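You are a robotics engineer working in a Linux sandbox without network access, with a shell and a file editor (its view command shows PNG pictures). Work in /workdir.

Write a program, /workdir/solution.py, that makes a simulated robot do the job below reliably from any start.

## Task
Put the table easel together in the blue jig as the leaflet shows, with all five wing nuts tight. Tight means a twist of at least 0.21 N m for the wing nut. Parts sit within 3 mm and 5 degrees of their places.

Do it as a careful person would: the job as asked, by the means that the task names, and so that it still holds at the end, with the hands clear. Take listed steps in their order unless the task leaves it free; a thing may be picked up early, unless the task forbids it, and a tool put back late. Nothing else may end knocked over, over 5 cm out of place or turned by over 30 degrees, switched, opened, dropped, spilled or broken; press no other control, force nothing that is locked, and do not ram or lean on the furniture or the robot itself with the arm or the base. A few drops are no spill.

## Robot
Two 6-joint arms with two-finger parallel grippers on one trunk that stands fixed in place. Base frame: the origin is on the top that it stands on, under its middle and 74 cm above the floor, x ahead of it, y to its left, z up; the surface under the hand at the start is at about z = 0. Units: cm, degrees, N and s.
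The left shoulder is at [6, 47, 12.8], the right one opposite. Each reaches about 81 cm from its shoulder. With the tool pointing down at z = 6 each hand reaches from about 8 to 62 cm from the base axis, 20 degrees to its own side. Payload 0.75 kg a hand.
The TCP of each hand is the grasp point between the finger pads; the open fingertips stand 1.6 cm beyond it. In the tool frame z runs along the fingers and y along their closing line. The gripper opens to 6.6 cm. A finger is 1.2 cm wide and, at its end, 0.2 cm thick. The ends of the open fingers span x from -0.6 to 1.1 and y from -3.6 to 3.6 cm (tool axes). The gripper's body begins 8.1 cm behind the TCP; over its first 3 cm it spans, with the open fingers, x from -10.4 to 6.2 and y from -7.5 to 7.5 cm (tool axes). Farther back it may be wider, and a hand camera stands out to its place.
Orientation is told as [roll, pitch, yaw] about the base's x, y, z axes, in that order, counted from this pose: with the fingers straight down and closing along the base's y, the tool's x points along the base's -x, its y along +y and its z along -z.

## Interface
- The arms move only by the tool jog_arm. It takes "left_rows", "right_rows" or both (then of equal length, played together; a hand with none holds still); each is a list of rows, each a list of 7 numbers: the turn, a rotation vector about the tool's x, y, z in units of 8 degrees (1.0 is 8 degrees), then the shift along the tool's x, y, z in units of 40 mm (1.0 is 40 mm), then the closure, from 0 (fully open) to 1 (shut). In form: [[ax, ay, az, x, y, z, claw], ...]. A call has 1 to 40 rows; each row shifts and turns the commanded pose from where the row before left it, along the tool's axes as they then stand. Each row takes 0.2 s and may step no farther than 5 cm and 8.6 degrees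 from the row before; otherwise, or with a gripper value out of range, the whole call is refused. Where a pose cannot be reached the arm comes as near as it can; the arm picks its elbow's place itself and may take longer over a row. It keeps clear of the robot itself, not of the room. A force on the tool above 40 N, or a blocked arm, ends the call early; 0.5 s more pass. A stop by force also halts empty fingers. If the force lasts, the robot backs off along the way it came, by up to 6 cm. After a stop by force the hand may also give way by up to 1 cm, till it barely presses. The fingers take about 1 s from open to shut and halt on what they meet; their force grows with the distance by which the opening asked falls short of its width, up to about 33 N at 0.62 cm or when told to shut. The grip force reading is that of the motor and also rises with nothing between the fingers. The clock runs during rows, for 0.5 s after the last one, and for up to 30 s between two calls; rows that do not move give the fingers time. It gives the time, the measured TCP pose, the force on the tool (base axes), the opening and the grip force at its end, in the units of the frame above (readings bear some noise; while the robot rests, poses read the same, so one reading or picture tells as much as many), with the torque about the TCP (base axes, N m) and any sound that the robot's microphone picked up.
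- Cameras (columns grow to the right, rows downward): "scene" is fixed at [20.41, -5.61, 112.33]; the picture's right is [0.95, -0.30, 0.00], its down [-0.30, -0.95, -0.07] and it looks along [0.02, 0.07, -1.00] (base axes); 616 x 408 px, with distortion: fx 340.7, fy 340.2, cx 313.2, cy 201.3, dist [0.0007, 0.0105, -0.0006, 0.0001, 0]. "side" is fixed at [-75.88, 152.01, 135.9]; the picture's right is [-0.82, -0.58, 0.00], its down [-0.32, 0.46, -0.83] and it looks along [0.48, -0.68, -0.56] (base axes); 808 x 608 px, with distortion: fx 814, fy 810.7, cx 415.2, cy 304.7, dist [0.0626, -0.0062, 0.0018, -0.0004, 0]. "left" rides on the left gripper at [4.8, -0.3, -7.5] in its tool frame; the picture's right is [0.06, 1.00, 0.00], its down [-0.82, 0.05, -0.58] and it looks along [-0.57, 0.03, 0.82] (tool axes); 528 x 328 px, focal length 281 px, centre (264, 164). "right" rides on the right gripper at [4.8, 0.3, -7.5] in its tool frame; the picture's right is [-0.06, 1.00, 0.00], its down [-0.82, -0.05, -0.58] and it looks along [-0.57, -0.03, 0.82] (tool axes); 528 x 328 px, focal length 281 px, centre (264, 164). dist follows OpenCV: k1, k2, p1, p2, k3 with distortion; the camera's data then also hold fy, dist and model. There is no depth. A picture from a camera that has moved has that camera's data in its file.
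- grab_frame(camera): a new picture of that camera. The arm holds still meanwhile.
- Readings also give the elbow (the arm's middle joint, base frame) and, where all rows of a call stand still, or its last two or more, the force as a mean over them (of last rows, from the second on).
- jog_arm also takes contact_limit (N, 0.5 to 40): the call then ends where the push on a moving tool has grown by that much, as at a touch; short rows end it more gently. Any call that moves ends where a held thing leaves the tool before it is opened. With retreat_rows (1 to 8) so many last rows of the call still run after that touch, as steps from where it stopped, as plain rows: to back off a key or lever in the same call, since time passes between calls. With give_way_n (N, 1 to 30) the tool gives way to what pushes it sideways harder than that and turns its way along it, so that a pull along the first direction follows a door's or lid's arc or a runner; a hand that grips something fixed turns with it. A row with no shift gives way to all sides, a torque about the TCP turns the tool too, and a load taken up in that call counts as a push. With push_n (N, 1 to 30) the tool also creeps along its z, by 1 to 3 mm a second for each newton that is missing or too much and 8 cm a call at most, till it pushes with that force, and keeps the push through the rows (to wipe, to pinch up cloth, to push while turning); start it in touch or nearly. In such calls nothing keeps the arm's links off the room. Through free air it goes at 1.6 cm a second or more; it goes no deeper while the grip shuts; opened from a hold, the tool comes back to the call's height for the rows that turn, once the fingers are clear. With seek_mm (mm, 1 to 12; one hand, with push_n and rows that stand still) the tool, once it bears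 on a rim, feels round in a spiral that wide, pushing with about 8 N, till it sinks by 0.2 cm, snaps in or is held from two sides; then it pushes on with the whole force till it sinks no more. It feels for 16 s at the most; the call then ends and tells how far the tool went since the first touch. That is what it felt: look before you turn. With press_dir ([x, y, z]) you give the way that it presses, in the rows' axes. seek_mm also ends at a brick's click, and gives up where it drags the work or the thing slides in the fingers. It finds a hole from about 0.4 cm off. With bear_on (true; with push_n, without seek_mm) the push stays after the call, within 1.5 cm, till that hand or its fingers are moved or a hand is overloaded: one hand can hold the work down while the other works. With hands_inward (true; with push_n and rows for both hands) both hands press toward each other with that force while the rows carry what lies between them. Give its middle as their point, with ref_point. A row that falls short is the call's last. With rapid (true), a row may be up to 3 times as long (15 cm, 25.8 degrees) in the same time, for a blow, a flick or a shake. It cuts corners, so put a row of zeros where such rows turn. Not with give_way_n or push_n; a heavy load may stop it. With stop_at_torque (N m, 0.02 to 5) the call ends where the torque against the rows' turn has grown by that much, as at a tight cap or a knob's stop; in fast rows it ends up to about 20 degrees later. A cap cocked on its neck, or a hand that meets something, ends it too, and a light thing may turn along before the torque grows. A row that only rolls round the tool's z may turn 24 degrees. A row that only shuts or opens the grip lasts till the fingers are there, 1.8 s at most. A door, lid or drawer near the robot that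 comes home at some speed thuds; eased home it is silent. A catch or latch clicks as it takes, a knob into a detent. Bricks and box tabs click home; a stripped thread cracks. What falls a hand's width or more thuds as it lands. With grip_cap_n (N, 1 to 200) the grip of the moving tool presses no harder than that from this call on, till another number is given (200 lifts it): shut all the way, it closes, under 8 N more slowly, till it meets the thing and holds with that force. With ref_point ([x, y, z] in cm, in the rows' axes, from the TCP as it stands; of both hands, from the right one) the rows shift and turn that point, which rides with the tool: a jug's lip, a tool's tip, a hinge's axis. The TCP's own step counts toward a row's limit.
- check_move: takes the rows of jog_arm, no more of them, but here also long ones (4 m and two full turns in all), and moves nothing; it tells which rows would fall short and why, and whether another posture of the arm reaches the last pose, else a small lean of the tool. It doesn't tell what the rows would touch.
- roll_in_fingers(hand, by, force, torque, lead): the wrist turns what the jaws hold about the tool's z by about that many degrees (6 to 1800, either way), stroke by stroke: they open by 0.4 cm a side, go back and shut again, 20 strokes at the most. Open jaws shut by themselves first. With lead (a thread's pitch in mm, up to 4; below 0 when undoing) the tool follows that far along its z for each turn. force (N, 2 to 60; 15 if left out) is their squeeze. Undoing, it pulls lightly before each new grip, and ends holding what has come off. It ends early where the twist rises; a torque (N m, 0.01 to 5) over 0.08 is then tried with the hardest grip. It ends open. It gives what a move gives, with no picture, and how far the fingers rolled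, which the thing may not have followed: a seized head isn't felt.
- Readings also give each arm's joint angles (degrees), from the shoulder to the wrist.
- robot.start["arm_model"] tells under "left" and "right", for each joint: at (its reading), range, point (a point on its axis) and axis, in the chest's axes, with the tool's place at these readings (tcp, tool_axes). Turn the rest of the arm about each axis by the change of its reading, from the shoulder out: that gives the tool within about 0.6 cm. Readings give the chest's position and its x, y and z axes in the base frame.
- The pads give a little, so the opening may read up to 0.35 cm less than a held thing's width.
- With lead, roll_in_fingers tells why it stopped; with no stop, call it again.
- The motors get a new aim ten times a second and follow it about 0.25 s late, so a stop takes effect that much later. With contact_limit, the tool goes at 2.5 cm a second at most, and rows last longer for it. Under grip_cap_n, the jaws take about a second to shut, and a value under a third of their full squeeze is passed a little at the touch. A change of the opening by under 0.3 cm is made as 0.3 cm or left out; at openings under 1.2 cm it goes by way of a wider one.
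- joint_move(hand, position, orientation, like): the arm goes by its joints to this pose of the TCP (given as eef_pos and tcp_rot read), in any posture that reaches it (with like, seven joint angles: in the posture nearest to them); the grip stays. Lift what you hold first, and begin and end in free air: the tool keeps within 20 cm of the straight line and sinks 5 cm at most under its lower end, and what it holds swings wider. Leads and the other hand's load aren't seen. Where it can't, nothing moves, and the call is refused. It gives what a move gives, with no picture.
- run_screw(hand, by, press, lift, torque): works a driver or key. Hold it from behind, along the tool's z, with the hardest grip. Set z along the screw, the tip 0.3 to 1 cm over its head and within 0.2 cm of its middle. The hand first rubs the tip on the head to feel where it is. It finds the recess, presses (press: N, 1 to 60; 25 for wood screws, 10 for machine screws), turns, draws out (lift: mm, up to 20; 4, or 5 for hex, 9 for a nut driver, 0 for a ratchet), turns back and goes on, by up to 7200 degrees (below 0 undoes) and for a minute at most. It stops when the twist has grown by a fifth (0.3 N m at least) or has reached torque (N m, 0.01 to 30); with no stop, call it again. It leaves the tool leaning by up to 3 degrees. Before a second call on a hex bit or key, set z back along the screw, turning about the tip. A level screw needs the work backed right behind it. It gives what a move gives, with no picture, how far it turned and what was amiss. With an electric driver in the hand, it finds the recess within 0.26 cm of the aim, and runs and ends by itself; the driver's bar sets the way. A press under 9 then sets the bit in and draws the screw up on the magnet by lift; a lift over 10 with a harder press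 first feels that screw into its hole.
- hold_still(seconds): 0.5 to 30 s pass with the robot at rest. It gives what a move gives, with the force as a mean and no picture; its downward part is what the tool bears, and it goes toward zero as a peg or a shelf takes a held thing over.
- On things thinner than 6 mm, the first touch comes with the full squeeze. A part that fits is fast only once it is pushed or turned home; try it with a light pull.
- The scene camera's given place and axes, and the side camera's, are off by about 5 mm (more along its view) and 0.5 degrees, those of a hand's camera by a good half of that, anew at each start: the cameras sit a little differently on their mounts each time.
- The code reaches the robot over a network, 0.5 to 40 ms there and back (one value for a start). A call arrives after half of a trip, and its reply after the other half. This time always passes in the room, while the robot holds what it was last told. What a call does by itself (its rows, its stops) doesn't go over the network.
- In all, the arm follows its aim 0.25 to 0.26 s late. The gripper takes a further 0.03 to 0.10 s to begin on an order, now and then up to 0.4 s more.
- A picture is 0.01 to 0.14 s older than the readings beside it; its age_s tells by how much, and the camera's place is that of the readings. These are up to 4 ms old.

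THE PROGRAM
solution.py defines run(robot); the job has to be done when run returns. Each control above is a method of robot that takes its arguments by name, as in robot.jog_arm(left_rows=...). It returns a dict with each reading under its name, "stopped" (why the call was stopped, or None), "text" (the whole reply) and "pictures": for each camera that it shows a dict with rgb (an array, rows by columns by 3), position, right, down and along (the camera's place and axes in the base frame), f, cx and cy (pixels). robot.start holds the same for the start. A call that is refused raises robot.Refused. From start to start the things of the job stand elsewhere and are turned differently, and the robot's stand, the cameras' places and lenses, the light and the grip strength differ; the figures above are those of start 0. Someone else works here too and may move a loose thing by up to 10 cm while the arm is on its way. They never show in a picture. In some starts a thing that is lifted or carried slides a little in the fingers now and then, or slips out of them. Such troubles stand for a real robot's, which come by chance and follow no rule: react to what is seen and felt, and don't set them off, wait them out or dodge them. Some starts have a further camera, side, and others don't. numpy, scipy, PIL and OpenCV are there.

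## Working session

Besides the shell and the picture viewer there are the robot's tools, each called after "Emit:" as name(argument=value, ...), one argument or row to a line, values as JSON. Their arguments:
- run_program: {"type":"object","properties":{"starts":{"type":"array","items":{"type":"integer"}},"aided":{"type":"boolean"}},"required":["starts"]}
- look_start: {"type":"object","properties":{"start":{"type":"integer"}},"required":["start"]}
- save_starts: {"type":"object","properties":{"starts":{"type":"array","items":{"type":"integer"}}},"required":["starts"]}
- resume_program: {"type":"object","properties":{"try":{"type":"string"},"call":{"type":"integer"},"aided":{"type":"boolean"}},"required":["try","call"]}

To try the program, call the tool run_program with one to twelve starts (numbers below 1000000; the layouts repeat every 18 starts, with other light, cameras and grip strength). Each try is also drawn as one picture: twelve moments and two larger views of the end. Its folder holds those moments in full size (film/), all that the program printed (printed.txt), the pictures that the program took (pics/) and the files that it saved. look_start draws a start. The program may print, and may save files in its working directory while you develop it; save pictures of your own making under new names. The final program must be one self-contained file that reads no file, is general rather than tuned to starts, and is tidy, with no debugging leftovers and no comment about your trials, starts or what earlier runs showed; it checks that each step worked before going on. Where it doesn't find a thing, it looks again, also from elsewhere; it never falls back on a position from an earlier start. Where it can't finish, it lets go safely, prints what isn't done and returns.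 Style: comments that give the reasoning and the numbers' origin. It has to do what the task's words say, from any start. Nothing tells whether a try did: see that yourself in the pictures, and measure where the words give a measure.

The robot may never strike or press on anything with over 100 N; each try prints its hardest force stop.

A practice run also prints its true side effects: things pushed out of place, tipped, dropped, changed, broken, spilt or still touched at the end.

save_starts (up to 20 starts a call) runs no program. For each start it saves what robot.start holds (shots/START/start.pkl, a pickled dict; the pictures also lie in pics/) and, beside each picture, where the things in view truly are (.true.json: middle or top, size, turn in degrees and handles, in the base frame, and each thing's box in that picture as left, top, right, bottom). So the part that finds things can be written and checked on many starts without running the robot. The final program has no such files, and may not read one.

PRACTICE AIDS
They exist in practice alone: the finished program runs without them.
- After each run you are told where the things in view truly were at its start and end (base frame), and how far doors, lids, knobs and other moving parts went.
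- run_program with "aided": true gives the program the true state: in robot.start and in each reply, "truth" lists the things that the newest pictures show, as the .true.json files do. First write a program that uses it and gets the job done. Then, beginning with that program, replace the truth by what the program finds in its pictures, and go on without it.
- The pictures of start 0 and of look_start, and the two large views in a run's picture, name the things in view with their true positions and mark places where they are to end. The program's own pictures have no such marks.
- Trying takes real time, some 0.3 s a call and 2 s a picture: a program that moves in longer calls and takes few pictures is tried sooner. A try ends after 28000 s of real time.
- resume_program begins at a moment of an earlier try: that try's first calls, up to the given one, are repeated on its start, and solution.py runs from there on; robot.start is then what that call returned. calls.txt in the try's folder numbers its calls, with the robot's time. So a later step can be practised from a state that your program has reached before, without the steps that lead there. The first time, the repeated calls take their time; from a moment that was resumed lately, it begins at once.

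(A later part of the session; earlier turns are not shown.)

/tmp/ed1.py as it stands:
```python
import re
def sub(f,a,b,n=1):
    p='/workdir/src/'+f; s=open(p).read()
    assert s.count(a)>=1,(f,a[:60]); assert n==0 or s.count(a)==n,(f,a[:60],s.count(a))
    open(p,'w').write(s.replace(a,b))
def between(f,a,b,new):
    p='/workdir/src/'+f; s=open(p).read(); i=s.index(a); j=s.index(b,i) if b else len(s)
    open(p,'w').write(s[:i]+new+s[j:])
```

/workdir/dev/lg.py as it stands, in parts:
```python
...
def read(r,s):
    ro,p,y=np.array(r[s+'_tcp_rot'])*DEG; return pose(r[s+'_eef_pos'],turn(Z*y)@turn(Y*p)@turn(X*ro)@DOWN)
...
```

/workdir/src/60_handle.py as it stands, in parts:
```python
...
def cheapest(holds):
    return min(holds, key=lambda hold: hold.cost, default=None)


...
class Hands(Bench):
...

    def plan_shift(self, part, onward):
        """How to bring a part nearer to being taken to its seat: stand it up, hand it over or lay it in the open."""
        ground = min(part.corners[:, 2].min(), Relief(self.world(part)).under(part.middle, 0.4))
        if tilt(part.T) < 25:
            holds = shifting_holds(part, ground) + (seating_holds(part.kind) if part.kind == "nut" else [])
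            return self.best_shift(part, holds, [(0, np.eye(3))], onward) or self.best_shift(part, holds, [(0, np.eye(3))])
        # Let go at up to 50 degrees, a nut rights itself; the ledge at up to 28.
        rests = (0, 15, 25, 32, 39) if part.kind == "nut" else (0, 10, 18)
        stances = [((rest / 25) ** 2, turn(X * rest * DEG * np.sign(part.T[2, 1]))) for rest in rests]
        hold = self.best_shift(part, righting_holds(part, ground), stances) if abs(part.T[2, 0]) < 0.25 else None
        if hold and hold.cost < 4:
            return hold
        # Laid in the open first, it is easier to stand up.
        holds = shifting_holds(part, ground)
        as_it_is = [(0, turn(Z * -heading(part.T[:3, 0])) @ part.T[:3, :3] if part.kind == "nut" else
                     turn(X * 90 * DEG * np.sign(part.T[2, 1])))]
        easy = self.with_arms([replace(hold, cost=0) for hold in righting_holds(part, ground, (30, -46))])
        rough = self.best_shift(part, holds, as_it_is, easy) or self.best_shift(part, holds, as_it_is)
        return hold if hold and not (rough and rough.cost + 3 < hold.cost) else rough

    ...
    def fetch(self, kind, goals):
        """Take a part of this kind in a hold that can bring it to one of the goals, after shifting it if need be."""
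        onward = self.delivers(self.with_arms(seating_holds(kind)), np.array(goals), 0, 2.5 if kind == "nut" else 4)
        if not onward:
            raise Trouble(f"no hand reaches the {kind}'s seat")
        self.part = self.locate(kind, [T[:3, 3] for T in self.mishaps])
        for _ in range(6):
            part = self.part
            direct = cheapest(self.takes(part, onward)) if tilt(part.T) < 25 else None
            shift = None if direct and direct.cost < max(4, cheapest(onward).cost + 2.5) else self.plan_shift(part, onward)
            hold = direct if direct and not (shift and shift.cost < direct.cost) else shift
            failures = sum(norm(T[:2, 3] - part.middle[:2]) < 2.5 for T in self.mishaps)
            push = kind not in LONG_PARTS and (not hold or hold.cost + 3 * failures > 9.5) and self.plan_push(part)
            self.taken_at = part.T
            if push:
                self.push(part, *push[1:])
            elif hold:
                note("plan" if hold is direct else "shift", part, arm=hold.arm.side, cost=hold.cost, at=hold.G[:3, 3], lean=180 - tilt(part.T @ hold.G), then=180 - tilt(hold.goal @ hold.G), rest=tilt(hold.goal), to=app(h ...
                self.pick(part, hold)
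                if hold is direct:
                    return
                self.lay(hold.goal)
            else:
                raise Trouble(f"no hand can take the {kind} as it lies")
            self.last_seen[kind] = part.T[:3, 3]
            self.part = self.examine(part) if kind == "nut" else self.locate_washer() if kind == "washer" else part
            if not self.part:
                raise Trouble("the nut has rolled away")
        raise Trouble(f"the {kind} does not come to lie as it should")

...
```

```bash
cd /workdir && cat > /tmp/e.py <<'EOF'
exec(open('/tmp/ed1.py').read())
f='60_handle.py'
sub(f,'''    def plan_shift(self, part, onward):
        """How to bring a part nearer to being taken to its seat: stand it up, hand it over or lay it in the open."""''','''    def plan_shift(self, part, onward, enough):
        """How to bring a part nearer to being taken to its seat: stand it up, hand it over or lay it in the open.

        It is stood up at once if that costs less than enough."""''')
sub(f,'if hold and hold.cost < 4:','if hold and hold.cost < enough:')
sub(f,'''        for _ in range(6):
            part = self.part
''','''        # After each shift the planning is content with less, or it might shift the part to and fro for ever.
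        for enough in np.arange(4, 14, 1.5):
            part = self.part
''')
sub(f,'max(4, cheapest(onward).cost + 2.5) else self.plan_shift(part, onward)','max(4, cheapest(onward).cost + 2.5) + enough - 4 else self.plan_shift(part, onward, enough)')
sub(f,'''            shift = None if direct and direct.cost < max(4, cheapest(onward).cost + 2.5) + enough - 4 else self.plan_shift(part, onward, enough)
''','''            will_do = direct and direct.cost < enough + max(0, cheapest(onward).cost - 1.5)
            shift = None if will_do else self.plan_shift(part, onward, enough)
''')
EOF
python /tmp/e.py; grep -n -B7 "TROUBLE" runs/029_start195/notes.txt | grep -v "hover\|lumps\|stroke\|held" | sed 's/rating=//; s/ at=[^ ]*//; s/miss=[^ ]*//' | cut -c1-190 | sed -n '1,60p'
```

```text
50-[344|397s] lowered head rail short=0.12  force=7.60,8.30,12.60 pressed=0.88
51-[350|410s] measured head rail #40 score=0.80 gap=0.02,0.03,0.08,0.06,0.19,-0.01 second=#39 tr=[44.5,-1.5,5.7]y90.0t0
52-[350|410s] CHECKPOINT 2 
53-[350|410s] shift leg arm=left cost=0.93 lean=0.13 then=0.00 rest=0.00 to=36.27,-1.37,2.15 w=2.00 open=3.80
55-[370|434s] gripped leg short=-0.01 opening=1.90  pressed=0.02 F=2.40
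--
115-[781|937s] gripped nut short=-0.06 opening=1.26  pressed=0.17 F=11.30
118-[806|962s] lowered nut short=0.01  force=-1.20,-2.30,11.60 pressed=0.31
120-[807|962s] aside aside=0.11 tr=[26.6,-10.7,7.6]y-1.0t1
122:[812|972s] TROUBLE step=the ledge's right nut why=practice: break off
--
129-[880|1116s] tight k=10 M=0.50 off=0.04,0.11,0.01 op=1.74
130-[886|1128s] measured nut #85 score=0.84 gap=0.01,-0.01,-0.05,-0.15,0.47,141.39 second=#84 tr=[26.5,-10.6,7.0]y-39.0t0
131-[886|1128s] CHECKPOINT 8 
132-[890|1139s] nut? nut #86 2.47 score=0.69 rest=0.16 p=24.30,-28.58,1.10 tilt=58.69 roll=-4.52 tr=[23.4,-28.7,1.0]y102.0t62
133-[890|1139s] shift nut arm=right cost=2.34 lean=0.00 then=0.00 rest=58.69 to=28.00,-26.00,2.13 w=3.19 open=4.99
135-[911|1166s] gripped nut short=-0.11 opening=0.00  pressed=0.27 F=2.40
136:[911|1166s] TROUBLE step=the head rail's right nut why=the fingers did not close on the nut
--
159:[1063|1447s] TROUBLE step=the head rail's right nut why=the nut does not get tight
--
185-[1256|1763s] lowered nut short=-0.02  force=10.80,-14.30,8.60 pressed=1.14
187-[1257|1763s] aside aside=0.06 tr=[46.3,0.7,8.2]y-46.0t0
192:[1306|1870s] TROUBLE step=the middle nut why=the hand has drifted off the nut
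193-[1314|1884s] JIG SLID #115 r=0.67 n=775 by=0.26,1.79,0.00,0.00,0.00,3.94
195-[1318|1891s] measured nut #117 score=0.78 gap=0.01,0.01,0.42,0.10,-0.17,39.01 second=#116 tr=[46.4,3.0,8.0]y39.0t0
200:[1370|2002s] TROUBLE step=the middle nut why=the hand has drifted off the nut
201-[1378|2017s] JIG SLID #118 r=0.75 n=862 by=-0.71,-0.40,0.00,0.00,0.00,-1.96
203-[1382|2027s] measured nut #120 score=0.76 gap=-0.01,0.00,-0.01,-0.34,0.15,104.11 second=#119 tr=[45.8,2.2,7.6]y-76.0t0
207:[1467|2142s] TROUBLE step=the middle nut why=the hand has drifted off the nut
--
255-[1694|2463s] aside aside=10.34 tr=[22.6,-1.9,4.1]y77.0t37
258-[1697|2466s] lowered nut short=-3.76  force=2.30,9.40,-3.30 pressed=0.00
260-[1698|2466s] aside aside=10.30 tr=[22.7,-1.9,3.4]y77.0t38
261:[1699|2469s] TROUBLE step=the ledge's left nut why=the nut does not go into its seat
262-[1701|2471s] route faults=3 n=2 why=q[4] wall[] head4.0
263-[1704|2475s] route faults=6 n=2 why=q[4] wall[] head1.8
264-[1707|2478s] laid nut short=-0.49 pressed=0.00 opening=1.26 F=-2.10
265-[1711|2485s] route faults=12 n=2 why=q[4] wall[] head8.0
266:[1712|2487s] TROUBLE step=the ledge's left nut why=the right arm was stopped: out of reach
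267-[1714|2490s] route faults=3 n=2 why=q[4] wall[] head6.1
268:[1715|2491s] TROUBLE step=the ledge's left nut why=the right arm was stopped: out of reach
269-[1717|2494s] route faults=6 n=2 why=q[4] wall[] head6.5
270:[1718|2495s] TROUBLE step=the ledge's left nut why=the right arm was stopped: out of reach
```

```bash
cd /workdir && ls src dev runs && wc -l src/* && cat src/40_arm.py
```

```text
dev:
G.pkl
G2.pkl
aim193.pkl
arm0.py
base0.py
build.py
cal.pkl
cal.py
cams4.pkl
cams5.pkl
collect.py
core.py
crop.py
d.py
dry.py
e1.py
e2.py
e3.py
e4.py
e5.py
e6.py
e7.py
e8.py
e9.py
fake.py
fin.py
fing.pkl
fit.py
geo.py
geofit.py
id.py
id2.py
id3.py
kin.py
lg.py
lg2.py
lg3.py
lg4.py
logw.py
mont.py
off.py
par.py
plot.py
rl.py
sc.py
src_v1
stops.py
sv.py
t1.py
t10.py
t11.py
t12.py
t13.py
t14.py
t15.py
t2.py
t20.py
t21.py
t22.py
t23.py
t24.py
t25.py
t26.py
t27.py
t3.py
t30.py
t31.py
t32.py
t3b.py
t4.py
t40.py
t41.py
t42.py
t43.py
t44.py
t45.py
t46.py
t5.py
t6.py
t7.py
t8.py
t9.py
truth7.pkl
vw.py

runs:
002_start1
003_start11
004_start11
005_start13
005_start26
005_start8
006_start11
007_start11
008_start7
009_start7
010_start104
010_start123
010_start143
010_start146
010_start18
010_start40
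010_start60
010_start81
011_start1
011_start11
011_start2
011_start4
011_start9
012_start11
013_start11
013_start9
014_start11
014_start2
014_start4
014_start9
015_start11
016_start11
017_start11
018_start11
019_start11
020_start11
021_start11
022_start0
022_start1
022_start14
022_start15
022_start17
022_start4
022_start6
022_start8
023_start11
024_start14
025_start14
026_start0
026_start11
026_start13
026_start14
026_start6
026_start7
027_start0
027_start11
027_start14
027_start7
028_start11
028_start14
029_start180
029_start181
029_start182
029_start183
029_start184
029_start185
029_start187
029_start189
029_start190
029_start193
029_start194
029_start195
030_start193
031_start193
032_start193
033_start193
034_start0
034_start18

src:
10_space.py
20_shapes.py
30_sight.py
35_find.py
40_arm.py
50_look.py
60_handle.py
70_job.py
   131 src/10_space.py
   232 src/20_shapes.py
   180 src/30_sight.py
   263 src/35_find.py
   344 src/40_arm.py
   282 src/50_look.py
   448 src/60_handle.py
   274 src/70_job.py
  2154 total

# ------------------------------------------------------------------ arms

# What must stay clear, in the tool frame: the gripper's body as the task gives
# it, with 1 cm more for the camera block on its -x side, and the wrist behind it.
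BODY = np.vstack([np.vstack([corners, Solid(corners, BLACK, 2.5).edges[:, :3]])
                  for corners in (box((-11.4, 6.2), (-3, 3), (-8.1, -13)), box((-4, 4), (-7.5, 7.5), (-8.1, -13)),
                                  box((-4.5, 4.5), (-4.5, 4.5), (-13, -24)))])


def hand_points(opening):
    return np.vstack([BODY, both_fingers(BLADE + MID_BLADE, opening)])


class Trouble(Exception):
    """A step did not work; whoever catches this looks again or gives up."""


class Unreachable(Trouble):
    """The arm has no posture for what was asked; nothing has moved."""


class Room:
    """The free space. The bench's corner and the leaflet lie at fixed distances from where the jig was set out."""

    def __init__(self, things):
        self.jig = np.array([25.0, 0])     # the tightest case, until the jig has been seen
        self.things, self.charted, self.chart = things, None, None

    @property
    def relief(self):
        state = [thing.T.tobytes() for thing in self.things()]
        if state != self.charted:
            self.charted, self.chart = state, Relief(self.things())
        return self.chart

    def open_at(self, points):
        """Which points are clear of the walls, the slanting leaflet, the arms' feet and the camera's pole."""
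        x, y, z = np.moveaxis(points, -1, 0)
        jig_x, jig_y = self.jig
        behind = np.where(abs(y - jig_y) < 32, jig_x + 18.5 + 0.5 * z, jig_x + 39)
        return (y > jig_y - 55.5) & (x < behind) & (np.hypot(x, y) > 6.5 - 2.3 * ramp(z, 7, 10)) & (np.hypot(x - 6, abs(y) - 47) > 7.5)

    def on_table(self, points):
        """Which points lie over open table; the floor beyond its edges is as warm in colour as wood."""
        return self.open_at(points) & (points[..., 0] > 3) & (points[..., 1] < self.jig[1] + 60)

    def spares_arm(self, side, q, opening, margin=0.0):
        """Whether a posture keeps the elbow off the side wall, and the hand off the arm's own foot.

        Near its foot an arm leans back; its elbow is about 5 cm thick. The room
        that the robot keeps round the five-sided foot was measured with check_move."""
        points = app(tool_of(side, q), hand_points(opening))
        out, z = points[..., :2] - SHOULDER[side][:2], points[..., 2]
        foot = np.interp(z, (8, 11, 15.5, 18), (12, 8, 8, 0)) - 0.6 * np.cos(5 * heading(out)) * (z < 11)
        return (elbow_of(side, q)[..., 1] > self.jig[1] - 50.6 + margin) & (norm(out) > foot + margin).all(-1)


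class Arm:
    """One arm. Poses given to it and by it are true poses, corrected by its calibration."""

    def __init__(self, robot, side, room):
        self.robot, self.side, self.room = robot, side, room
        self.offsets, self.shift = np.zeros(6), np.zeros(3)   # of the joints' zeros, and of the arm's foot
        self.take(robot.start)
        self.aim = self.read
        self.given_mount = self.mount = inv(self.read) @ View(robot.start["pictures"][side], self.opening).read
        self.gape = min(self.opening, OPEN)       # the opening that is asked for
        self.cast = None                          # how red this arm's camera shows grey
        self.whims = cycle(np.array([0, 20, -20]) * DEG)     # so that a second look is taken from elsewhere
        self.pressed = 0.0                        # how far the last descent's aim went on after the touch

    def take(self, reply):
        roll, pitch, yaw = np.array(reply[self.side + "_tcp_rot"]) * DEG
        self.read = pose(reply[self.side + "_eef_pos"], turn(Z * yaw) @ turn(Y * pitch) @ turn(X * roll) @ DOWN)
        self.opening = reply[self.side + "_opening"]
        self.force, self.torque = np.array(reply[self.side + "_force"]), np.array(reply[self.side + "_ft_torque"])

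    def as_true(self, T):
        return pose(self.shift) @ tool_of(self.side, joints_of(self.side, T) + self.offsets)

    def as_read(self, T):
        return tool_of(self.side, self.joints(T))

    def joints(self, T):
        return joints_of(self.side, pose(-self.shift) @ T) - self.offsets

    @property
    def T(self):
        return self.as_true(self.read)

    @property
    def wrist(self):
        """The angle at which the last joint is aimed."""
        return joints_of(self.side, self.aim)[5]

    def strain(self, poses, opening, margin=5):
        """How awkward each of a stack of poses is: near the joints' ends, or with the gripper's body near the ground.

        It is infinite where the arm cannot go, keeping margin degrees from those ends."""
        q = self.joints(poses)
        play = np.minimum(q - LOWEST, HIGHEST - q) / DEG
        strain, k = np.full(len(poses), np.inf), np.flatnonzero((play > margin).all(1) & (poses[:, 2, 2] < -np.cos(57 * DEG)))
        k = k[self.room.open_at(app(poses[k], hand_points(opening))).all(1)]
        k = k[self.room.spares_arm(self.side, q[k], opening, 0.2)]
        headroom = self.room.relief.headroom(app(poses[k], BODY), 1)
        strain[k] = np.where(headroom > 0.7, 2 * (ramp(-play[k], -25, 0) ** 2).sum(1) + ramp(-headroom, -2.2, -0.7), np.inf)
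        return strain

    def reaches(self, T, opening, margin=5):
        return self.strain(T[None], opening, margin)[0] < np.inf

    # -------------------------------------------------------------- moving

    def rows(self, aims):
        """Rows that take the tool through these aims, which are poses as read. A row may be 5 cm and 8.6 degrees long."""
        rows = []
        for aim in aims:
            start, whole = self.aim, gap(aim, self.aim)
            count = int(max(norm(whole[:3]) / 4.8, norm(whole[3:]) / DEG / 8.4)) + 1
            for k in range(count):
                reached = moved(start, whole * (k + 1) / count)
                step, self.aim = inv(self.aim) @ reached, reached
                rows.append([*map(float, np.r_[turn_of(step) / DEG / 8, step[:3, 3] / 4, 1 - self.gape / OPEN])])
        return rows

    def play(self, rows, **options):
        """Gives why the arm stopped early, or None."""
        for first in range(0, len(rows), 40):
            try:
                reply = self.robot.jog_arm(**{self.side + "_rows": rows[first:first + 40]}, **options)
            except self.robot.Refused as refusal:
                raise Trouble(f"the {self.side} arm refused a move: {refusal}")
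            self.take(reply)
            stopped = reply["stopped"] or ("out of reach" if "out of reach" in reply["text"] else None)
            if stopped:
                self.aim = self.read     # a stop drops the command
                return stopped
        return None

    def gripping(self, opening):
        """A row that only works the fingers."""
        self.gape = opening
        return [[0, 0, 0, 0, 0, 0, float(1 - opening / OPEN)]]

    def rolling(self, angle, per_row=23 * DEG):
        """Rows that only roll the wrist, to this angle of its joint."""
        by = angle - self.wrist
        count = int(abs(by) / per_row) + 1
        self.aim = self.aim @ pose(R=turn(Z * by))
        return [[0, 0, float(by / count / DEG / 8), 0, 0, 0, float(1 - self.gape / OPEN)]] * count

    def aiming(self, T):
        """Rows that aim straight at a pose near by, but leave the wrist's roll as it is."""
        aim = self.eased(tool_of(self.side, np.r_[self.joints(T)[:5], self.wrist]))
        return [] if np.allclose(aim, self.aim, atol=1e-3) else self.rows([aim])

    def follow(self, aims):
        stopped = self.play(self.rows(aims) + self.gripping(self.gape))
        # Falling a little short does no harm, since every next step starts from the readings.
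        if stopped and (stopped != "out of reach" or norm(gap(aims[-1], self.read) * (1, 1, 1, 15, 15, 15)) > 3):
            raise Trouble(f"the {self.side} arm was stopped: {stopped}")

    def way(self, start, end, step):
        """Aims from start to end: the place goes straight, the axes as the joints take them, so no joint wraps."""
        q0, q1 = joints_of(self.side, start), joints_of(self.side, end)
        fine = np.linspace(0, 1, 25)
        axes = [tool_of(self.side, q0 + s * (q1 - q0))[:3, :3] for s in fine]
        swing = max(norm(turn_of(a.T @ b)) for a, b in zip(axes, axes[1:])) * 24 / DEG
        n = int(np.ceil(max(norm(end[:3, 3] - start[:3, 3]) / step, swing / 7.5, 1)))
        # Half steps at both ends ease the start and the stop.
        shares = (np.arange(n) + 0.5) / n if n > 2 else np.arange(1, n) / n
        return [pose(start[:3, 3] + s * (end[:3, 3] - start[:3, 3]), tool_of(self.side, q0 + s * (q1 - q0))[:3, :3])
                for s in shares] + [end]

    def eased(self, T):
        """The pose as read, shifted level along the arm until the arm can take it."""
        wrist = T[:3, 3] - T[:3, 2] * HAND - SHOULDER[self.side]
        out = unit(wrist * (1, 1, 0))
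        T = moved(T, -out * max(0, norm(wrist[:2]) - np.sqrt(max(0, 59.9 ** 2 - wrist[2] ** 2))))
        for _ in range(80):
            q = joints_of(self.side, T)
            if q[2] < HIGHEST[2] - DEG and self.room.spares_arm(self.side, q, max(self.gape, self.opening)):
                break
            T = moved(T, out * 0.2)
        return T

    def course(self, poses, step):
        """The aims that lead through these poses."""
        aims = [self.eased(self.as_read(poses[0]))]
        for before, T in zip(poses, poses[1:]):
            if not np.allclose(before, T):
                aims += map(self.eased, self.way(aims[-1], self.eased(self.as_read(T)), step))
        return aims

    def faults(self, route, points):
        """At how many of a route's aims a joint would pass its range, or these points of the tool would touch."""
        aims = np.array(self.course(route, 3))
        q, swept = joints_of(self.side, aims), app(self.as_true(aims), points)
        return (3 * ((q < LOWEST) | (q > HIGHEST)).any(1).sum() + (~self.room.open_at(swept).all(1)).sum()
                + (self.room.relief.headroom(swept, 1) < 1.2).sum())

    def travel(self, T, height, load=np.zeros((0, 3)), step=3.5):
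        """Up to at least this height, across, and down to T. load lists points of what the tool carries.

        Where the direct way would touch something, the tool goes higher, or does its turning over open ground."""
        here, points = self.as_true(self.aim), np.vstack([hand_points(self.gape), load])
        best = np.inf, None
        for yard, lift in ((0, 0), (0, 3), (18, 0), (33, 0), (18, 4), (33, 4), (0, 7)):
            start, end = (raised(P, max(0, height + lift - P[2, 3])) for P in (here, T))
            over = self.room.jig[0] - 3, np.sign(SHOULDER[self.side][1]) * yard, max(start[2, 3], end[2, 3])
            route = [start, pose(over, start[:3, :3]), pose(over, end[:3, :3]), end] if yard else [start, end]
            best = min(best, (self.faults(route, points), route), key=lambda entry: entry[0])
            if best[0] == 0:
                break
        if best[0]: note("route", faults=int(best[0]), n=len(best[1]), why=why_route(self, best[1], points))
        self.follow(self.course([here, *best[1], T], step))

    def miss(self, T):
        """The step that the tool still has to make to T, by the readings."""
        return gap(self.as_read(T), self.read)

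    def nudged(self, step):
        """The aim for a small step from where the tool is. It moves by the same joint angles, so it keeps its lead."""
        change = joints_of(self.side, moved(self.read, step)) - joints_of(self.side, self.read)
        return self.eased(tool_of(self.side, np.clip(joints_of(self.side, self.aim) + change, LOWEST + DEG, HIGHEST - DEG)))

    def withdraw(self, distance):
        heights = np.linspace(0, distance, int(distance / 0.7) + 2)[1:]
        self.follow([self.nudged(Z * height) for height in heights])

    def correction(self, T):
        """The sideways and turning step toward T, less what is too small for the sticking joints to follow."""
        miss = self.miss(T)
        out = unit((T[:3, 3] - SHOULDER[self.side]) * (1, 1, 0))
        along = out * (miss[:3] @ out)
        parts = (along, 0.02), (miss[:3] * (1, 1, 0) - along, 0.025), (miss[3:5], 0.5 * DEG), (miss[5:], 0.08 * DEG)
        along, across, tip, swing = (part * max(0, 1 - slack / (norm(part) + 1e-9)) for part, slack in parts)
        step = np.r_[along + across, tip, swing]
        return step / max(1, norm(step[:3]) / 1.5, norm(step[3:]) / DEG / 5)

    def sink(self, T, meet=0.0, within=0.1, press=4):
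        """Come down onto T, steering until the height meet above it. Gives how far above T the tool ends.

        The soft joints rest millimetres off their aim, but keep that lead while
        they go on one way; so the steps shrink toward the meeting and never go
        back. A touch is told by the upward force passing that of friction by press."""
        # The arm gives 8 N a cm at 50 cm from its shoulder but 50 N at 20 cm, so there it feels in shorter steps.
        feel = np.clip(0.005 * norm(T[:2, 3] - SHOULDER[self.side][:2]), 0.09, 0.25)
        friction, waits, behind = 4.0, 0, 0.0
        for _ in range(70):
            miss = self.miss(T)
            height = -miss[2]
            if height < 0.05 or behind > 7 * feel or (behind > 0.8 * feel and self.force[2] > friction + press):
                break
            step = self.correction(T) * (0.8 if height > meet + 1 else 0.55 if height > meet - 0.1 else 0)
            down = max(min(0.14, feel), 0.27 * (height - meet - 0.3)) if height > meet - 0.3 else min(feel, height + 0.05)
            if 0 < height - meet < 0.5 and norm(miss[:2]) > within and waits < 4:
                down, waits = 0.03, waits + 1
            self.follow([self.nudged(step - np.r_[0, 0, down, 0, 0, 0])])
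            gone = height + self.miss(T)[2]
            behind = max(0, behind + 0.8 * down - gone)
            if gone > 0.6 * down and height > meet + 0.4:
                friction = max(friction, self.force[2])
        self.pressed = behind / 0.8
        return -self.miss(T)[2]

    def grip(self, opening, lift=0.0):
        """Work the fingers, after raising the aim by lift. A stop by force halts them, so they get a second order."""
        if self.play(self.rows([self.nudged(Z * lift)] if lift else []) + self.gripping(opening)):
            self.play(self.gripping(opening))

    # -------------------------------------------------------------- seeing

    def see(self):
        view = View(self.robot.grab_frame(camera=self.side)["pictures"][self.side], self.opening)
        view.cast = self.cast
        self.settle_view(view)
        return view

    def settle_view(self, view):
        view.place(self.as_true(view.read @ inv(self.given_mount)), self.mount)

    def calibrate_mount(self, views):
        """Find the camera's true place on the hand from the fingers' outline, which all pictures share."""
        fingers = Thing("fingers", np.eye(4), blade_outline())
        for view in views:
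            view.T, view.open = self.given_mount, np.ones_like(view.open)
        fit = Fit([(view, fingers) for view in views], [], (0.2, 0.2, 0.2, 0.1, 0.1, 0.1), (24, 20, 14, 10, 6, 4, 3, 2))
        self.mount = inv(fingers.T) @ self.given_mount
        for view in views:
            self.settle_view(view)
        return fit.score

    def sighting(self, view, jig, fit):
        """What a view with the jig fitted in it says: the joints' angles, the camera's pose in the jig's frame, its weight."""
        lever = np.eye(6)
        lever[:3, 3:] = np.cross(view.T[:3, 3] - jig.middle, np.eye(3))
        # Constant zero errors leave about 0.7 mm and 0.15 degrees of a camera's pose unexplained.
        spread = lever @ np.linalg.inv(fit.information) @ lever.T + np.diag([0.07] * 3 + [0.15 * DEG] * 3) ** 2
        return joints_of(self.side, view.read @ inv(self.given_mount)), inv(jig.T) @ view.T, np.linalg.cholesky(np.linalg.inv(spread)).T

    def calibrate_joints(self, sightings, jig, jig_is_known):
        """Find the joints' zero errors that make all sightings agree, and the jig's place if it is new. Gives their misfit."""
        # The first arm sets the frame; the second one's foot may stand a centimetre or two off in it.
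        scale = np.r_[np.array([1, 1, 1, 2.5, 2.5, 2.5]) * DEG,
                      (1.5, 1.5, 0.3, 0, 0, 0) if jig_is_known else (0, 0, 0.3, 5, 5, 0.3)]
        flat = level(*jig.T[:2, 3], 0, heading(jig.T[:3, 0]))

        def unpack(x):
            offsets, shift, (dx, dy, yaw) = np.split(x * scale, (6, 9))
            return offsets, shift, moved(flat, np.array([dx, dy, 0, 0, 0, yaw]))

        def misfit(x):
            offsets, shift, T = unpack(x)
            return np.concatenate([x] + [weight @ gap(T @ camera, pose(shift) @ tool_of(self.side, q + offsets) @ self.mount)
                                         for q, camera, weight in sightings])

        solution = least_squares(misfit, np.zeros(12), loss="soft_l1", f_scale=2)
        self.offsets, self.shift, jig.T = unpack(solution.x)
        return np.sqrt(np.mean(solution.fun[12:] ** 2))

    def viewpoint(self, point, R, distance, row=100):
        """The tool pose with axes R whose camera sees the point at this distance, mid-picture in this row."""
        sight = app(self.mount, unit(np.array([0, (row - 164) / 281, 1])) * distance)
        return pose(point - R @ sight, R)

    def glance(self, point, distance, yaw, pitch=0, roll=0, row=100, floor=14):
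        """Picture a point from the reachable pose nearest to the one wished for (pitch and roll in degrees)."""
        point = np.asarray(point, float)
        sideways = np.cross(unit((point - SHOULDER[self.side]) * (1, 1, 0)), Z)
        changes = sorted(box((0, 1, -1, 2, -2, 3, -3), (0, 1, -1, 2, -2, 3, -3, 4, -4), (0, 1, 2, -1, -2)), key=lambda c: np.dot(c, c))
        for swing, lean, nearer in changes:
            R = hanging(yaw + swing * 20 * DEG, sideways * lean * 8 * DEG) @ turn(np.array([roll, pitch, 0]) * DEG)
            T = self.viewpoint(point, R, distance * (1 - 0.1 * nearer), row)
            tips = app(T, both_fingers(BLADE, self.gape))
            if self.reaches(T, self.gape) and self.room.relief.headroom(tips, 2) > 1.5:
                self.travel(T, floor)
                return self.see()
        raise Unreachable(f"the {self.side} camera cannot look at {np.round(point)}")

    def bearing(self, point):
        return heading(point - SHOULDER[self.side])
```

```bash
cd /workdir && cat src/70_job.py
```

```text
# ------------------------------------------------------------------ the job

# With the fingers as a fork round its wings, a nut trails the wrist by LAG. Each stroke ends near the wrist's limit.
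LAG, STROKE_END = 30 * DEG, 165 * DEG
FORK, PAST_WINGS = 1.5, 4.4      # openings: just wider than a nut's body, and clear of its wing tips
TIGHT = 0.4                      # N m as read: the 0.21 asked, plus the wrist's friction and as much again as margin
ENTERS, TRAVEL = 0.2, 0.6        # a nut sinks this far over its stud before the thread takes, and then has this far to go
ADVANCE = 0.05                   # a stroke makes half a turn, and the pitch is 1 mm
TRIES, MISHAPS = 7, 18           # how often one step is tried, and how many mishaps the whole job may have


class Job(Hands):
    def __init__(self, robot):
        super().__init__(robot)
        self.begun = set()       # the studs on which a nut has been let go
        self.troubles = 0

    def stud(self, kind, side):
        """The foot of a rail's peg: side is 1 for the left one, 0 for the middle one and -1 for the right one."""
        rail = next(thing for thing in self.built if thing.kind == kind)
        spacing, height = (LEDGE_STUD, LEDGE_HEIGHT) if kind == "ledge" else (HEAD_STUD, RAIL_HEIGHT)
        return app(rail.T, (side * spacing * np.sign(rail.T[:3, 0] @ self.jig.T[:3, 1]), 0, height))

    # -------------------------------------------------------------- checking

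    def measure(self, arm, kind, seat, mapped=None):
        """The part at or near a seat (a pose in the jig's frame), measured against the jig from two sides; or None."""
        part, long, views = Thing(kind, self.jig.T @ seat), kind in LONG_PARTS, []
        self.use(arm).gape, whim = OPEN, next(arm.whims) * (self.troubles > 0)
        self.loose.append(part)
        try:
            for s in (-1, 1):
                point = app(part.T, part.shape.middle + X * s * 0.6 * part.shape.radius * long)
                views.append(arm.glance(point, 20, arm.bearing(point) + s * 35 * DEG + whim, 10, row=80) if long else
                             arm.glance(point, 16, arm.bearing(point) + s * 45 * DEG + whim, -12, row=130, floor=12))
        finally:
            self.forget(part)
        self.align(views, [part])
        # A nut may stand at any turn and anywhere up its stud, and the prop may have swung about its own.
        starts = ([level(0, 0, z, yaw) for z in (0, TRAVEL / 2, TRAVEL) for yaw in AROUND / 2] if kind == "nut" else
                  [level(0, 0, 0, yaw * DEG) for yaw in (range(-30, 31, 3) if kind == "prop" else (0,))])
        doubt = (0.2, 0.2, 0.3, 1, 2, 1) if long else (0.06, 0.06, 0.2, 2, 2, 10 if kind == "nut" else 0.1)
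        parts = [Thing(kind, self.jig.T @ seat @ start) for start in starts]
        scores = [Fit([(view, part) for view in views], self.world(mapped), doubt, (10, 6, 4, 3, 2, 2)[not long:]).score for part in parts]
        part = parts[np.argmax(scores)]
        note("measured", part, views[0], score=max(scores), gap=gap(part.T, self.jig.T @ seat), second=dump(views[1]), tr=tr(part.kind, part.middle))
        return part if max(scores) > (0.5 if kind == "nut" else 0.4) else None

    def inspect(self, arm, kind, seat):
        """Count the part just let go as built if it is in its seat: the 3 mm allowed, and 1 mm for the measuring."""
        part = self.measure(arm, kind, seat)
        T, length = self.jig.T @ seat, SHAPES[kind].corners[:, 0]
        ends = np.outer([length.min(), length.max()], X) * (kind in LONG_PARTS)
        if not part or norm(app(part.T, ends) - app(T, ends)).max() > (0.4 if kind in LONG_PARTS else 0.33):
            self.loose += [part] if part and kind in LONG_PARTS else []
            raise Trouble(f"the {kind} is not in its seat")
        self.loose = [thing for thing in self.loose if norm(thing.middle - part.middle) > 2]
        self.built.append(part if kind == "nut" else Thing(kind, T))
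        self.part = self.taken_at = None

    # -------------------------------------------------------------- laying in

    def build(self, kind, goals, depth):
        self.fetch(kind, goals)
        arm, seat = self.hold.arm, inv(self.jig.T) @ self.hold.goal
        # The fingers may reach below a washer; it then drops the rest of the way down its stud.
        drop = max(0, 0.1 - app(self.hold.G, FINGERTIP)[:, 2].min()) if kind == "washer" else 0
        self.set_down(raised(seat, drop), depth - drop)
        self.let_go(4)
        self.inspect(arm, kind, seat)

    def rail(self, kind):
        x, z = (LEDGE_X, PLATE) if kind == "ledge" else (HEAD_X, RISER)
        self.build(kind, [self.jig.T @ level(x, 0, z, s * 90 * DEG) for s in (1, -1)], 0.9)

    def slat_seat(self, kind, side):
        head, foot = self.stud("head rail", side), self.stud("ledge", side)
        return raised(level(*head, heading(head - foot)), SLAT * (kind == "prop"))

    def slat(self, kind, side):
        self.build(kind, [self.slat_seat(kind, side)], (STUD if side else LONG_STUD) - SLAT * (kind == "prop"))

    def washer(self):
        point = self.stud("head rail", 0) + Z * (SLAT + LEAF)
        self.build("washer", [level(*point, yaw) for yaw in np.arange(24) * 15 * DEG], LONG_STUD - SLAT - LEAF)

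    # -------------------------------------------------------------- screwing

    def twist(self, arm):
        """The torque with which the tool's turning is resisted."""
        return -arm.torque @ arm.T[:3, 2]

    def stroke(self, arm, T):
        """Turn the nut on with the fork kept at T. Gives whether it got tight."""
        for _ in range(4):
            stopped = arm.play(arm.aiming(T) + arm.rolling(STROKE_END), stop_at_torque=0.15)
            # A fork that has pinched the wings for a moment ends the call as if it had lost them.
            if (stopped and "left the tool" not in stopped) or self.twist(arm) > 0.15:
                for _ in range(6):
                    if self.twist(arm) < TIGHT and arm.wrist + 6 * DEG < HIGHEST[5] - 2 * DEG:
                        arm.play(arm.aiming(T) + arm.rolling(arm.wrist + 6 * DEG, 3.1 * DEG) + arm.gripping(arm.gape))
            if self.twist(arm) > TIGHT or arm.wrist > STROKE_END - 10 * DEG:
                break
        return self.twist(arm) > TIGHT

    def swing_back(self, arm, T, angle, lead):
        """Open the fingers, roll back to this angle and get them centred over T. Gives the aim's sideways lead, improved.

        Rolling shakes the joints loose, so that here the arm rests within a few millimetres of its aim,
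        though at a long reach up to 0.9 cm below it. The open fingertips of a leaning hand sweep lower still."""
        axis = T[:3, 2]
        above = moved(T, -axis * (0.7 + 0.04 * (180 - tilt(T))))
        for k in range(5):
            shake = arm.rolling if k else lambda _: []
            arm.play(arm.gripping(PAST_WINGS) + arm.aiming(moved(above, lead)) + shake(angle + 45 * DEG) + arm.rolling(angle))
            off = np.cross(np.cross(axis, (T - arm.T)[:3, 3]), axis)
            lead = np.clip(lead + 0.4 * off, -0.7, 0.7)
            if k: note("settle", k=k, off=off, lead=lead)
            # The pads reach only 0.35 cm past the wrist's axis on their short side.
            if norm(off) < 0.22 + 0.04 * k:
                return lead
        raise Trouble("the hand does not stay over the nut")

    def screw(self, arm, seat, undo):
        """Run the nut that stands between the fingers on its stud tight, half a turn at a time; or undo it by one stroke."""
        lean, lead = 180 - tilt(arm.T), np.zeros(3)
        wings = arm.wrist + heading(self.part.T[:3, 0] @ arm.as_true(arm.aim)[:3, :3])
        to_go = np.clip(self.part.T[2, 3] - seat[2, 3], 0, TRAVEL)
        # With the fingertips on the seat's level, the wrist's axis is to meet the stud's 0.6 cm above them.
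        R = self.jig.T[:3, :3].T @ arm.T[:3, :3]
        work = pose(seat[:3, 3] + 0.6 * Z - (TIP - 0.6) * R[:, 2], R)
        for k in range(round(to_go / ADVANCE) + 8):
            if k < 2 or k % 3 == 0:
                seen = self.sighted(work, arm.see())
            # The fingertips keep beside the nut's body, which centres the fork, and well above what it clamps.
            T = raised(seen, 0.35 + max(0, to_go - k * ADVANCE) / 2 + 0.012 * lean)
            earliest = (-15 if undo else -100) * DEG
            start = (wings - earliest) % np.pi + earliest
            lead = self.swing_back(arm, T, start, lead)
            note("stroke", k=k, off=(T - arm.T)[:3, 3], lead=lead, seen=seen[:3, 3], start=start / DEG, tr=tr("wing nut", T[:3, 3]))
            arm.play(arm.aiming(moved(T, lead)) + arm.gripping(FORK))
            if arm.opening > FORK + 0.4:
                wings += np.pi / 2       # the pads have met the wings' tips
            elif undo:
                arm.play(arm.rolling(start - 140 * DEG))
                return
            elif self.stroke(arm, moved(T, lead)):
                note("tight", k=k, M=self.twist(arm), off=(T - arm.T)[:3, 3], op=arm.opening, lean=lean)
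                return
            elif norm((T - arm.T)[:2, 3]) > 0.8:
                raise Trouble("the fork has slipped off the nut")
            else:
                wings = max(start, arm.wrist - LAG)
        raise Trouble("the nut does not get tight")

    def set_on(self, goals):
        """Fetch a nut, set it on its stud and start its thread. Gives the arm."""
        self.fetch("nut", goals)
        arm, G = self.hold.arm, self.hold.G
        self.set_down(inv(self.jig.T) @ self.hold.goal, ENTERS)
        # The thread takes within 10 degrees. Turned much farther in a firm grip, the nut would drag the jig about.
        arm.play(arm.rolling(min(arm.wrist + 40 * DEG, STROKE_END + 5 * DEG), 10 * DEG), stop_at_torque=0.15)
        self.part.T, self.hold = arm.T @ inv(G), None
        # With the press taken off first, the hand does not drop as the fingers open.
        arm.play(arm.aiming(arm.T) + arm.gripping(FORK))
        return arm

    def straddle(self, holds, goals, opening, meet):
        """Bring open fingers down round something that is built in, in the best of the holds. Gives the arm."""
        hold = cheapest(self.delivers(self.with_arms(holds), np.array(goals), 0, 2.5))
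        if not hold:
            raise Trouble("no hand reaches that far")
        arm, T = self.use(hold.arm), inv(self.jig.T) @ hold.goal @ hold.G
        arm.gape = opening
        arm.travel(raised(self.jig.T @ T, 3.5), CARRY + 3)
        if arm.sink(self.sighted(T, arm.see()), meet) > 0.4:
            raise Trouble(f"the fingers do not get down beside the {self.part.kind}")
        return arm

    def nut(self, rail, side, undo=False):
        stack = SLAT if side else SLAT + LEAF + WASHER
        point = self.stud(rail, side) + Z * stack
        seat = inv(self.jig.T) @ level(*point)
        self.built = [thing for thing in self.built if thing.kind != "nut" or norm(thing.middle - point) > 3]
        self.part = self.measure(self.onlooker(point), "nut", seat) if (rail, side) in self.begun else None
        goals = [self.jig.T @ seat @ level(0, 0, TRAVEL, yaw) for yaw in np.arange(24) * 15 * DEG]
        arm = self.straddle(seating_holds("nut"), goals, PAST_WINGS, 1.7) if self.part else self.set_on(goals)
        self.begun.add((rail, side))
        self.taken_at = None
        self.screw(arm, seat, undo)
        arm.grip(PAST_WINGS)
        arm.withdraw(4)
        self.inspect(arm, "nut", seat)

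    def swing(self, prop, off=0):
        """Measure by what angle the prop lies off the mast's line."""
        seat = inv(self.jig.T) @ self.slat_seat("prop", 0) @ level(0, 0, 0, off)
        seen = self.measure(self.onlooker(prop.middle), "prop", seat, prop)
        if not seen:
            raise Trouble("the prop is not to be seen on its stud")
        prop.T = seen.T
        return abs(gap(prop.T, self.jig.T @ seat)[5])

    def straighten(self, prop, swing, off=0):
        """Close the fingers over the prop's place, which swings it back. Open, they leave it 2.4 cm to either side."""
        self.part = prop
        holds = holds_across("prop", (-np.clip(1.8 / np.tan(swing), 4.5, 12),), (0, np.pi), (0, -10, 10, -20))
        arm = self.straddle(holds, [self.slat_seat("prop", 0) @ level(0, 0, 0, off)], OPEN, 0.8)
        arm.grip(WIDTH["prop"])
        note("squeezed", op=arm.opening, F=arm.force, tr=tr("prop", prop.middle, 30), jig=tr("jig", prop.middle, 30))
        arm.grip(OPEN)
        arm.withdraw(4)
        prop.T = self.slat_seat("prop", 0) @ level(0, 0, 0, off)

    def middle_nut(self):
        """The prop hangs on this stud alone. A finger may swing it aside, and the tight nut would lock it so."""
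        prop = next(thing for thing in self.built if thing.kind == "prop")
        for _ in range(3):
            self.nut("head rail", 0)
            swing = self.swing(prop)
            if swing < 3 * DEG:
                return
            self.nut("head rail", 0, undo=True)
            self.straighten(prop, swing)
        raise Trouble("the prop does not come straight")

    # -------------------------------------------------------------- all in all

    def steps(self):
        """Getting to know the bench, then the leaflet's steps in their order."""
        return [("calibrating the right arm", self.calibrate, self.right),
                ("looking over the right side", self.survey, self.right, "rail board", ("ledge", "head rail")),
                ("calibrating the left arm", self.calibrate, self.left),
                ("looking over the left side", self.survey, self.left, "leg board", ("leg", "mast", "prop")),
                ("the ledge", self.rail, "ledge"), ("the head rail", self.rail, "head rail"),
                ("the right leg", self.slat, "leg", -1), ("the left leg", self.slat, "leg", 1),
                ("the mast", self.slat, "mast", 0), ("the prop", self.slat, "prop", 0), ("the washer", self.washer),
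                ("the ledge's right nut", self.nut, "ledge", -1), ("the head rail's right nut", self.nut, "head rail", -1),
                ("the middle nut", self.middle_nut), ("the ledge's left nut", self.nut, "ledge", 1),
                ("the head rail's left nut", self.nut, "head rail", 1)]

    def attempt(self, name, step, *arguments):
        """Do a step, and after a mishap look again and do it anew. Gives whether it is done."""
        for attempt in range(TRIES):
            try:
                if attempt and step not in (self.calibrate, self.survey):
                    self.recover()
                step(*arguments)
                return True
            except Exception as trouble:      # a picture that defeats the sums is a mishap like any other
                note("TROUBLE", step=name, why=str(trouble)[:110] if isinstance(trouble, Trouble) else traceback.format_exc(limit=-3))
                print(f"Trouble with {name}: {trouble}.")
                self.troubles += 1
                if self.troubles > MISHAPS:
                    break
        return False

    def stand_clear(self):
        """Put down what is held, and take both hands away from the work."""
        for action in (self.put_back, self.free_hands, lambda: self.use(None)):
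            try:
                action()
            except Trouble as trouble:
                print(f"Trouble while standing clear: {trouble}.")


def run(robot):
    job = Job(robot)
    left = job.steps()
    while left and job.attempt(*left[0]):
        left.pop(0)
    job.stand_clear()
    print("Not done: " + ", ".join(step[0] for step in left) + "." if left else "The easel is together, with all five nuts tight.")
```

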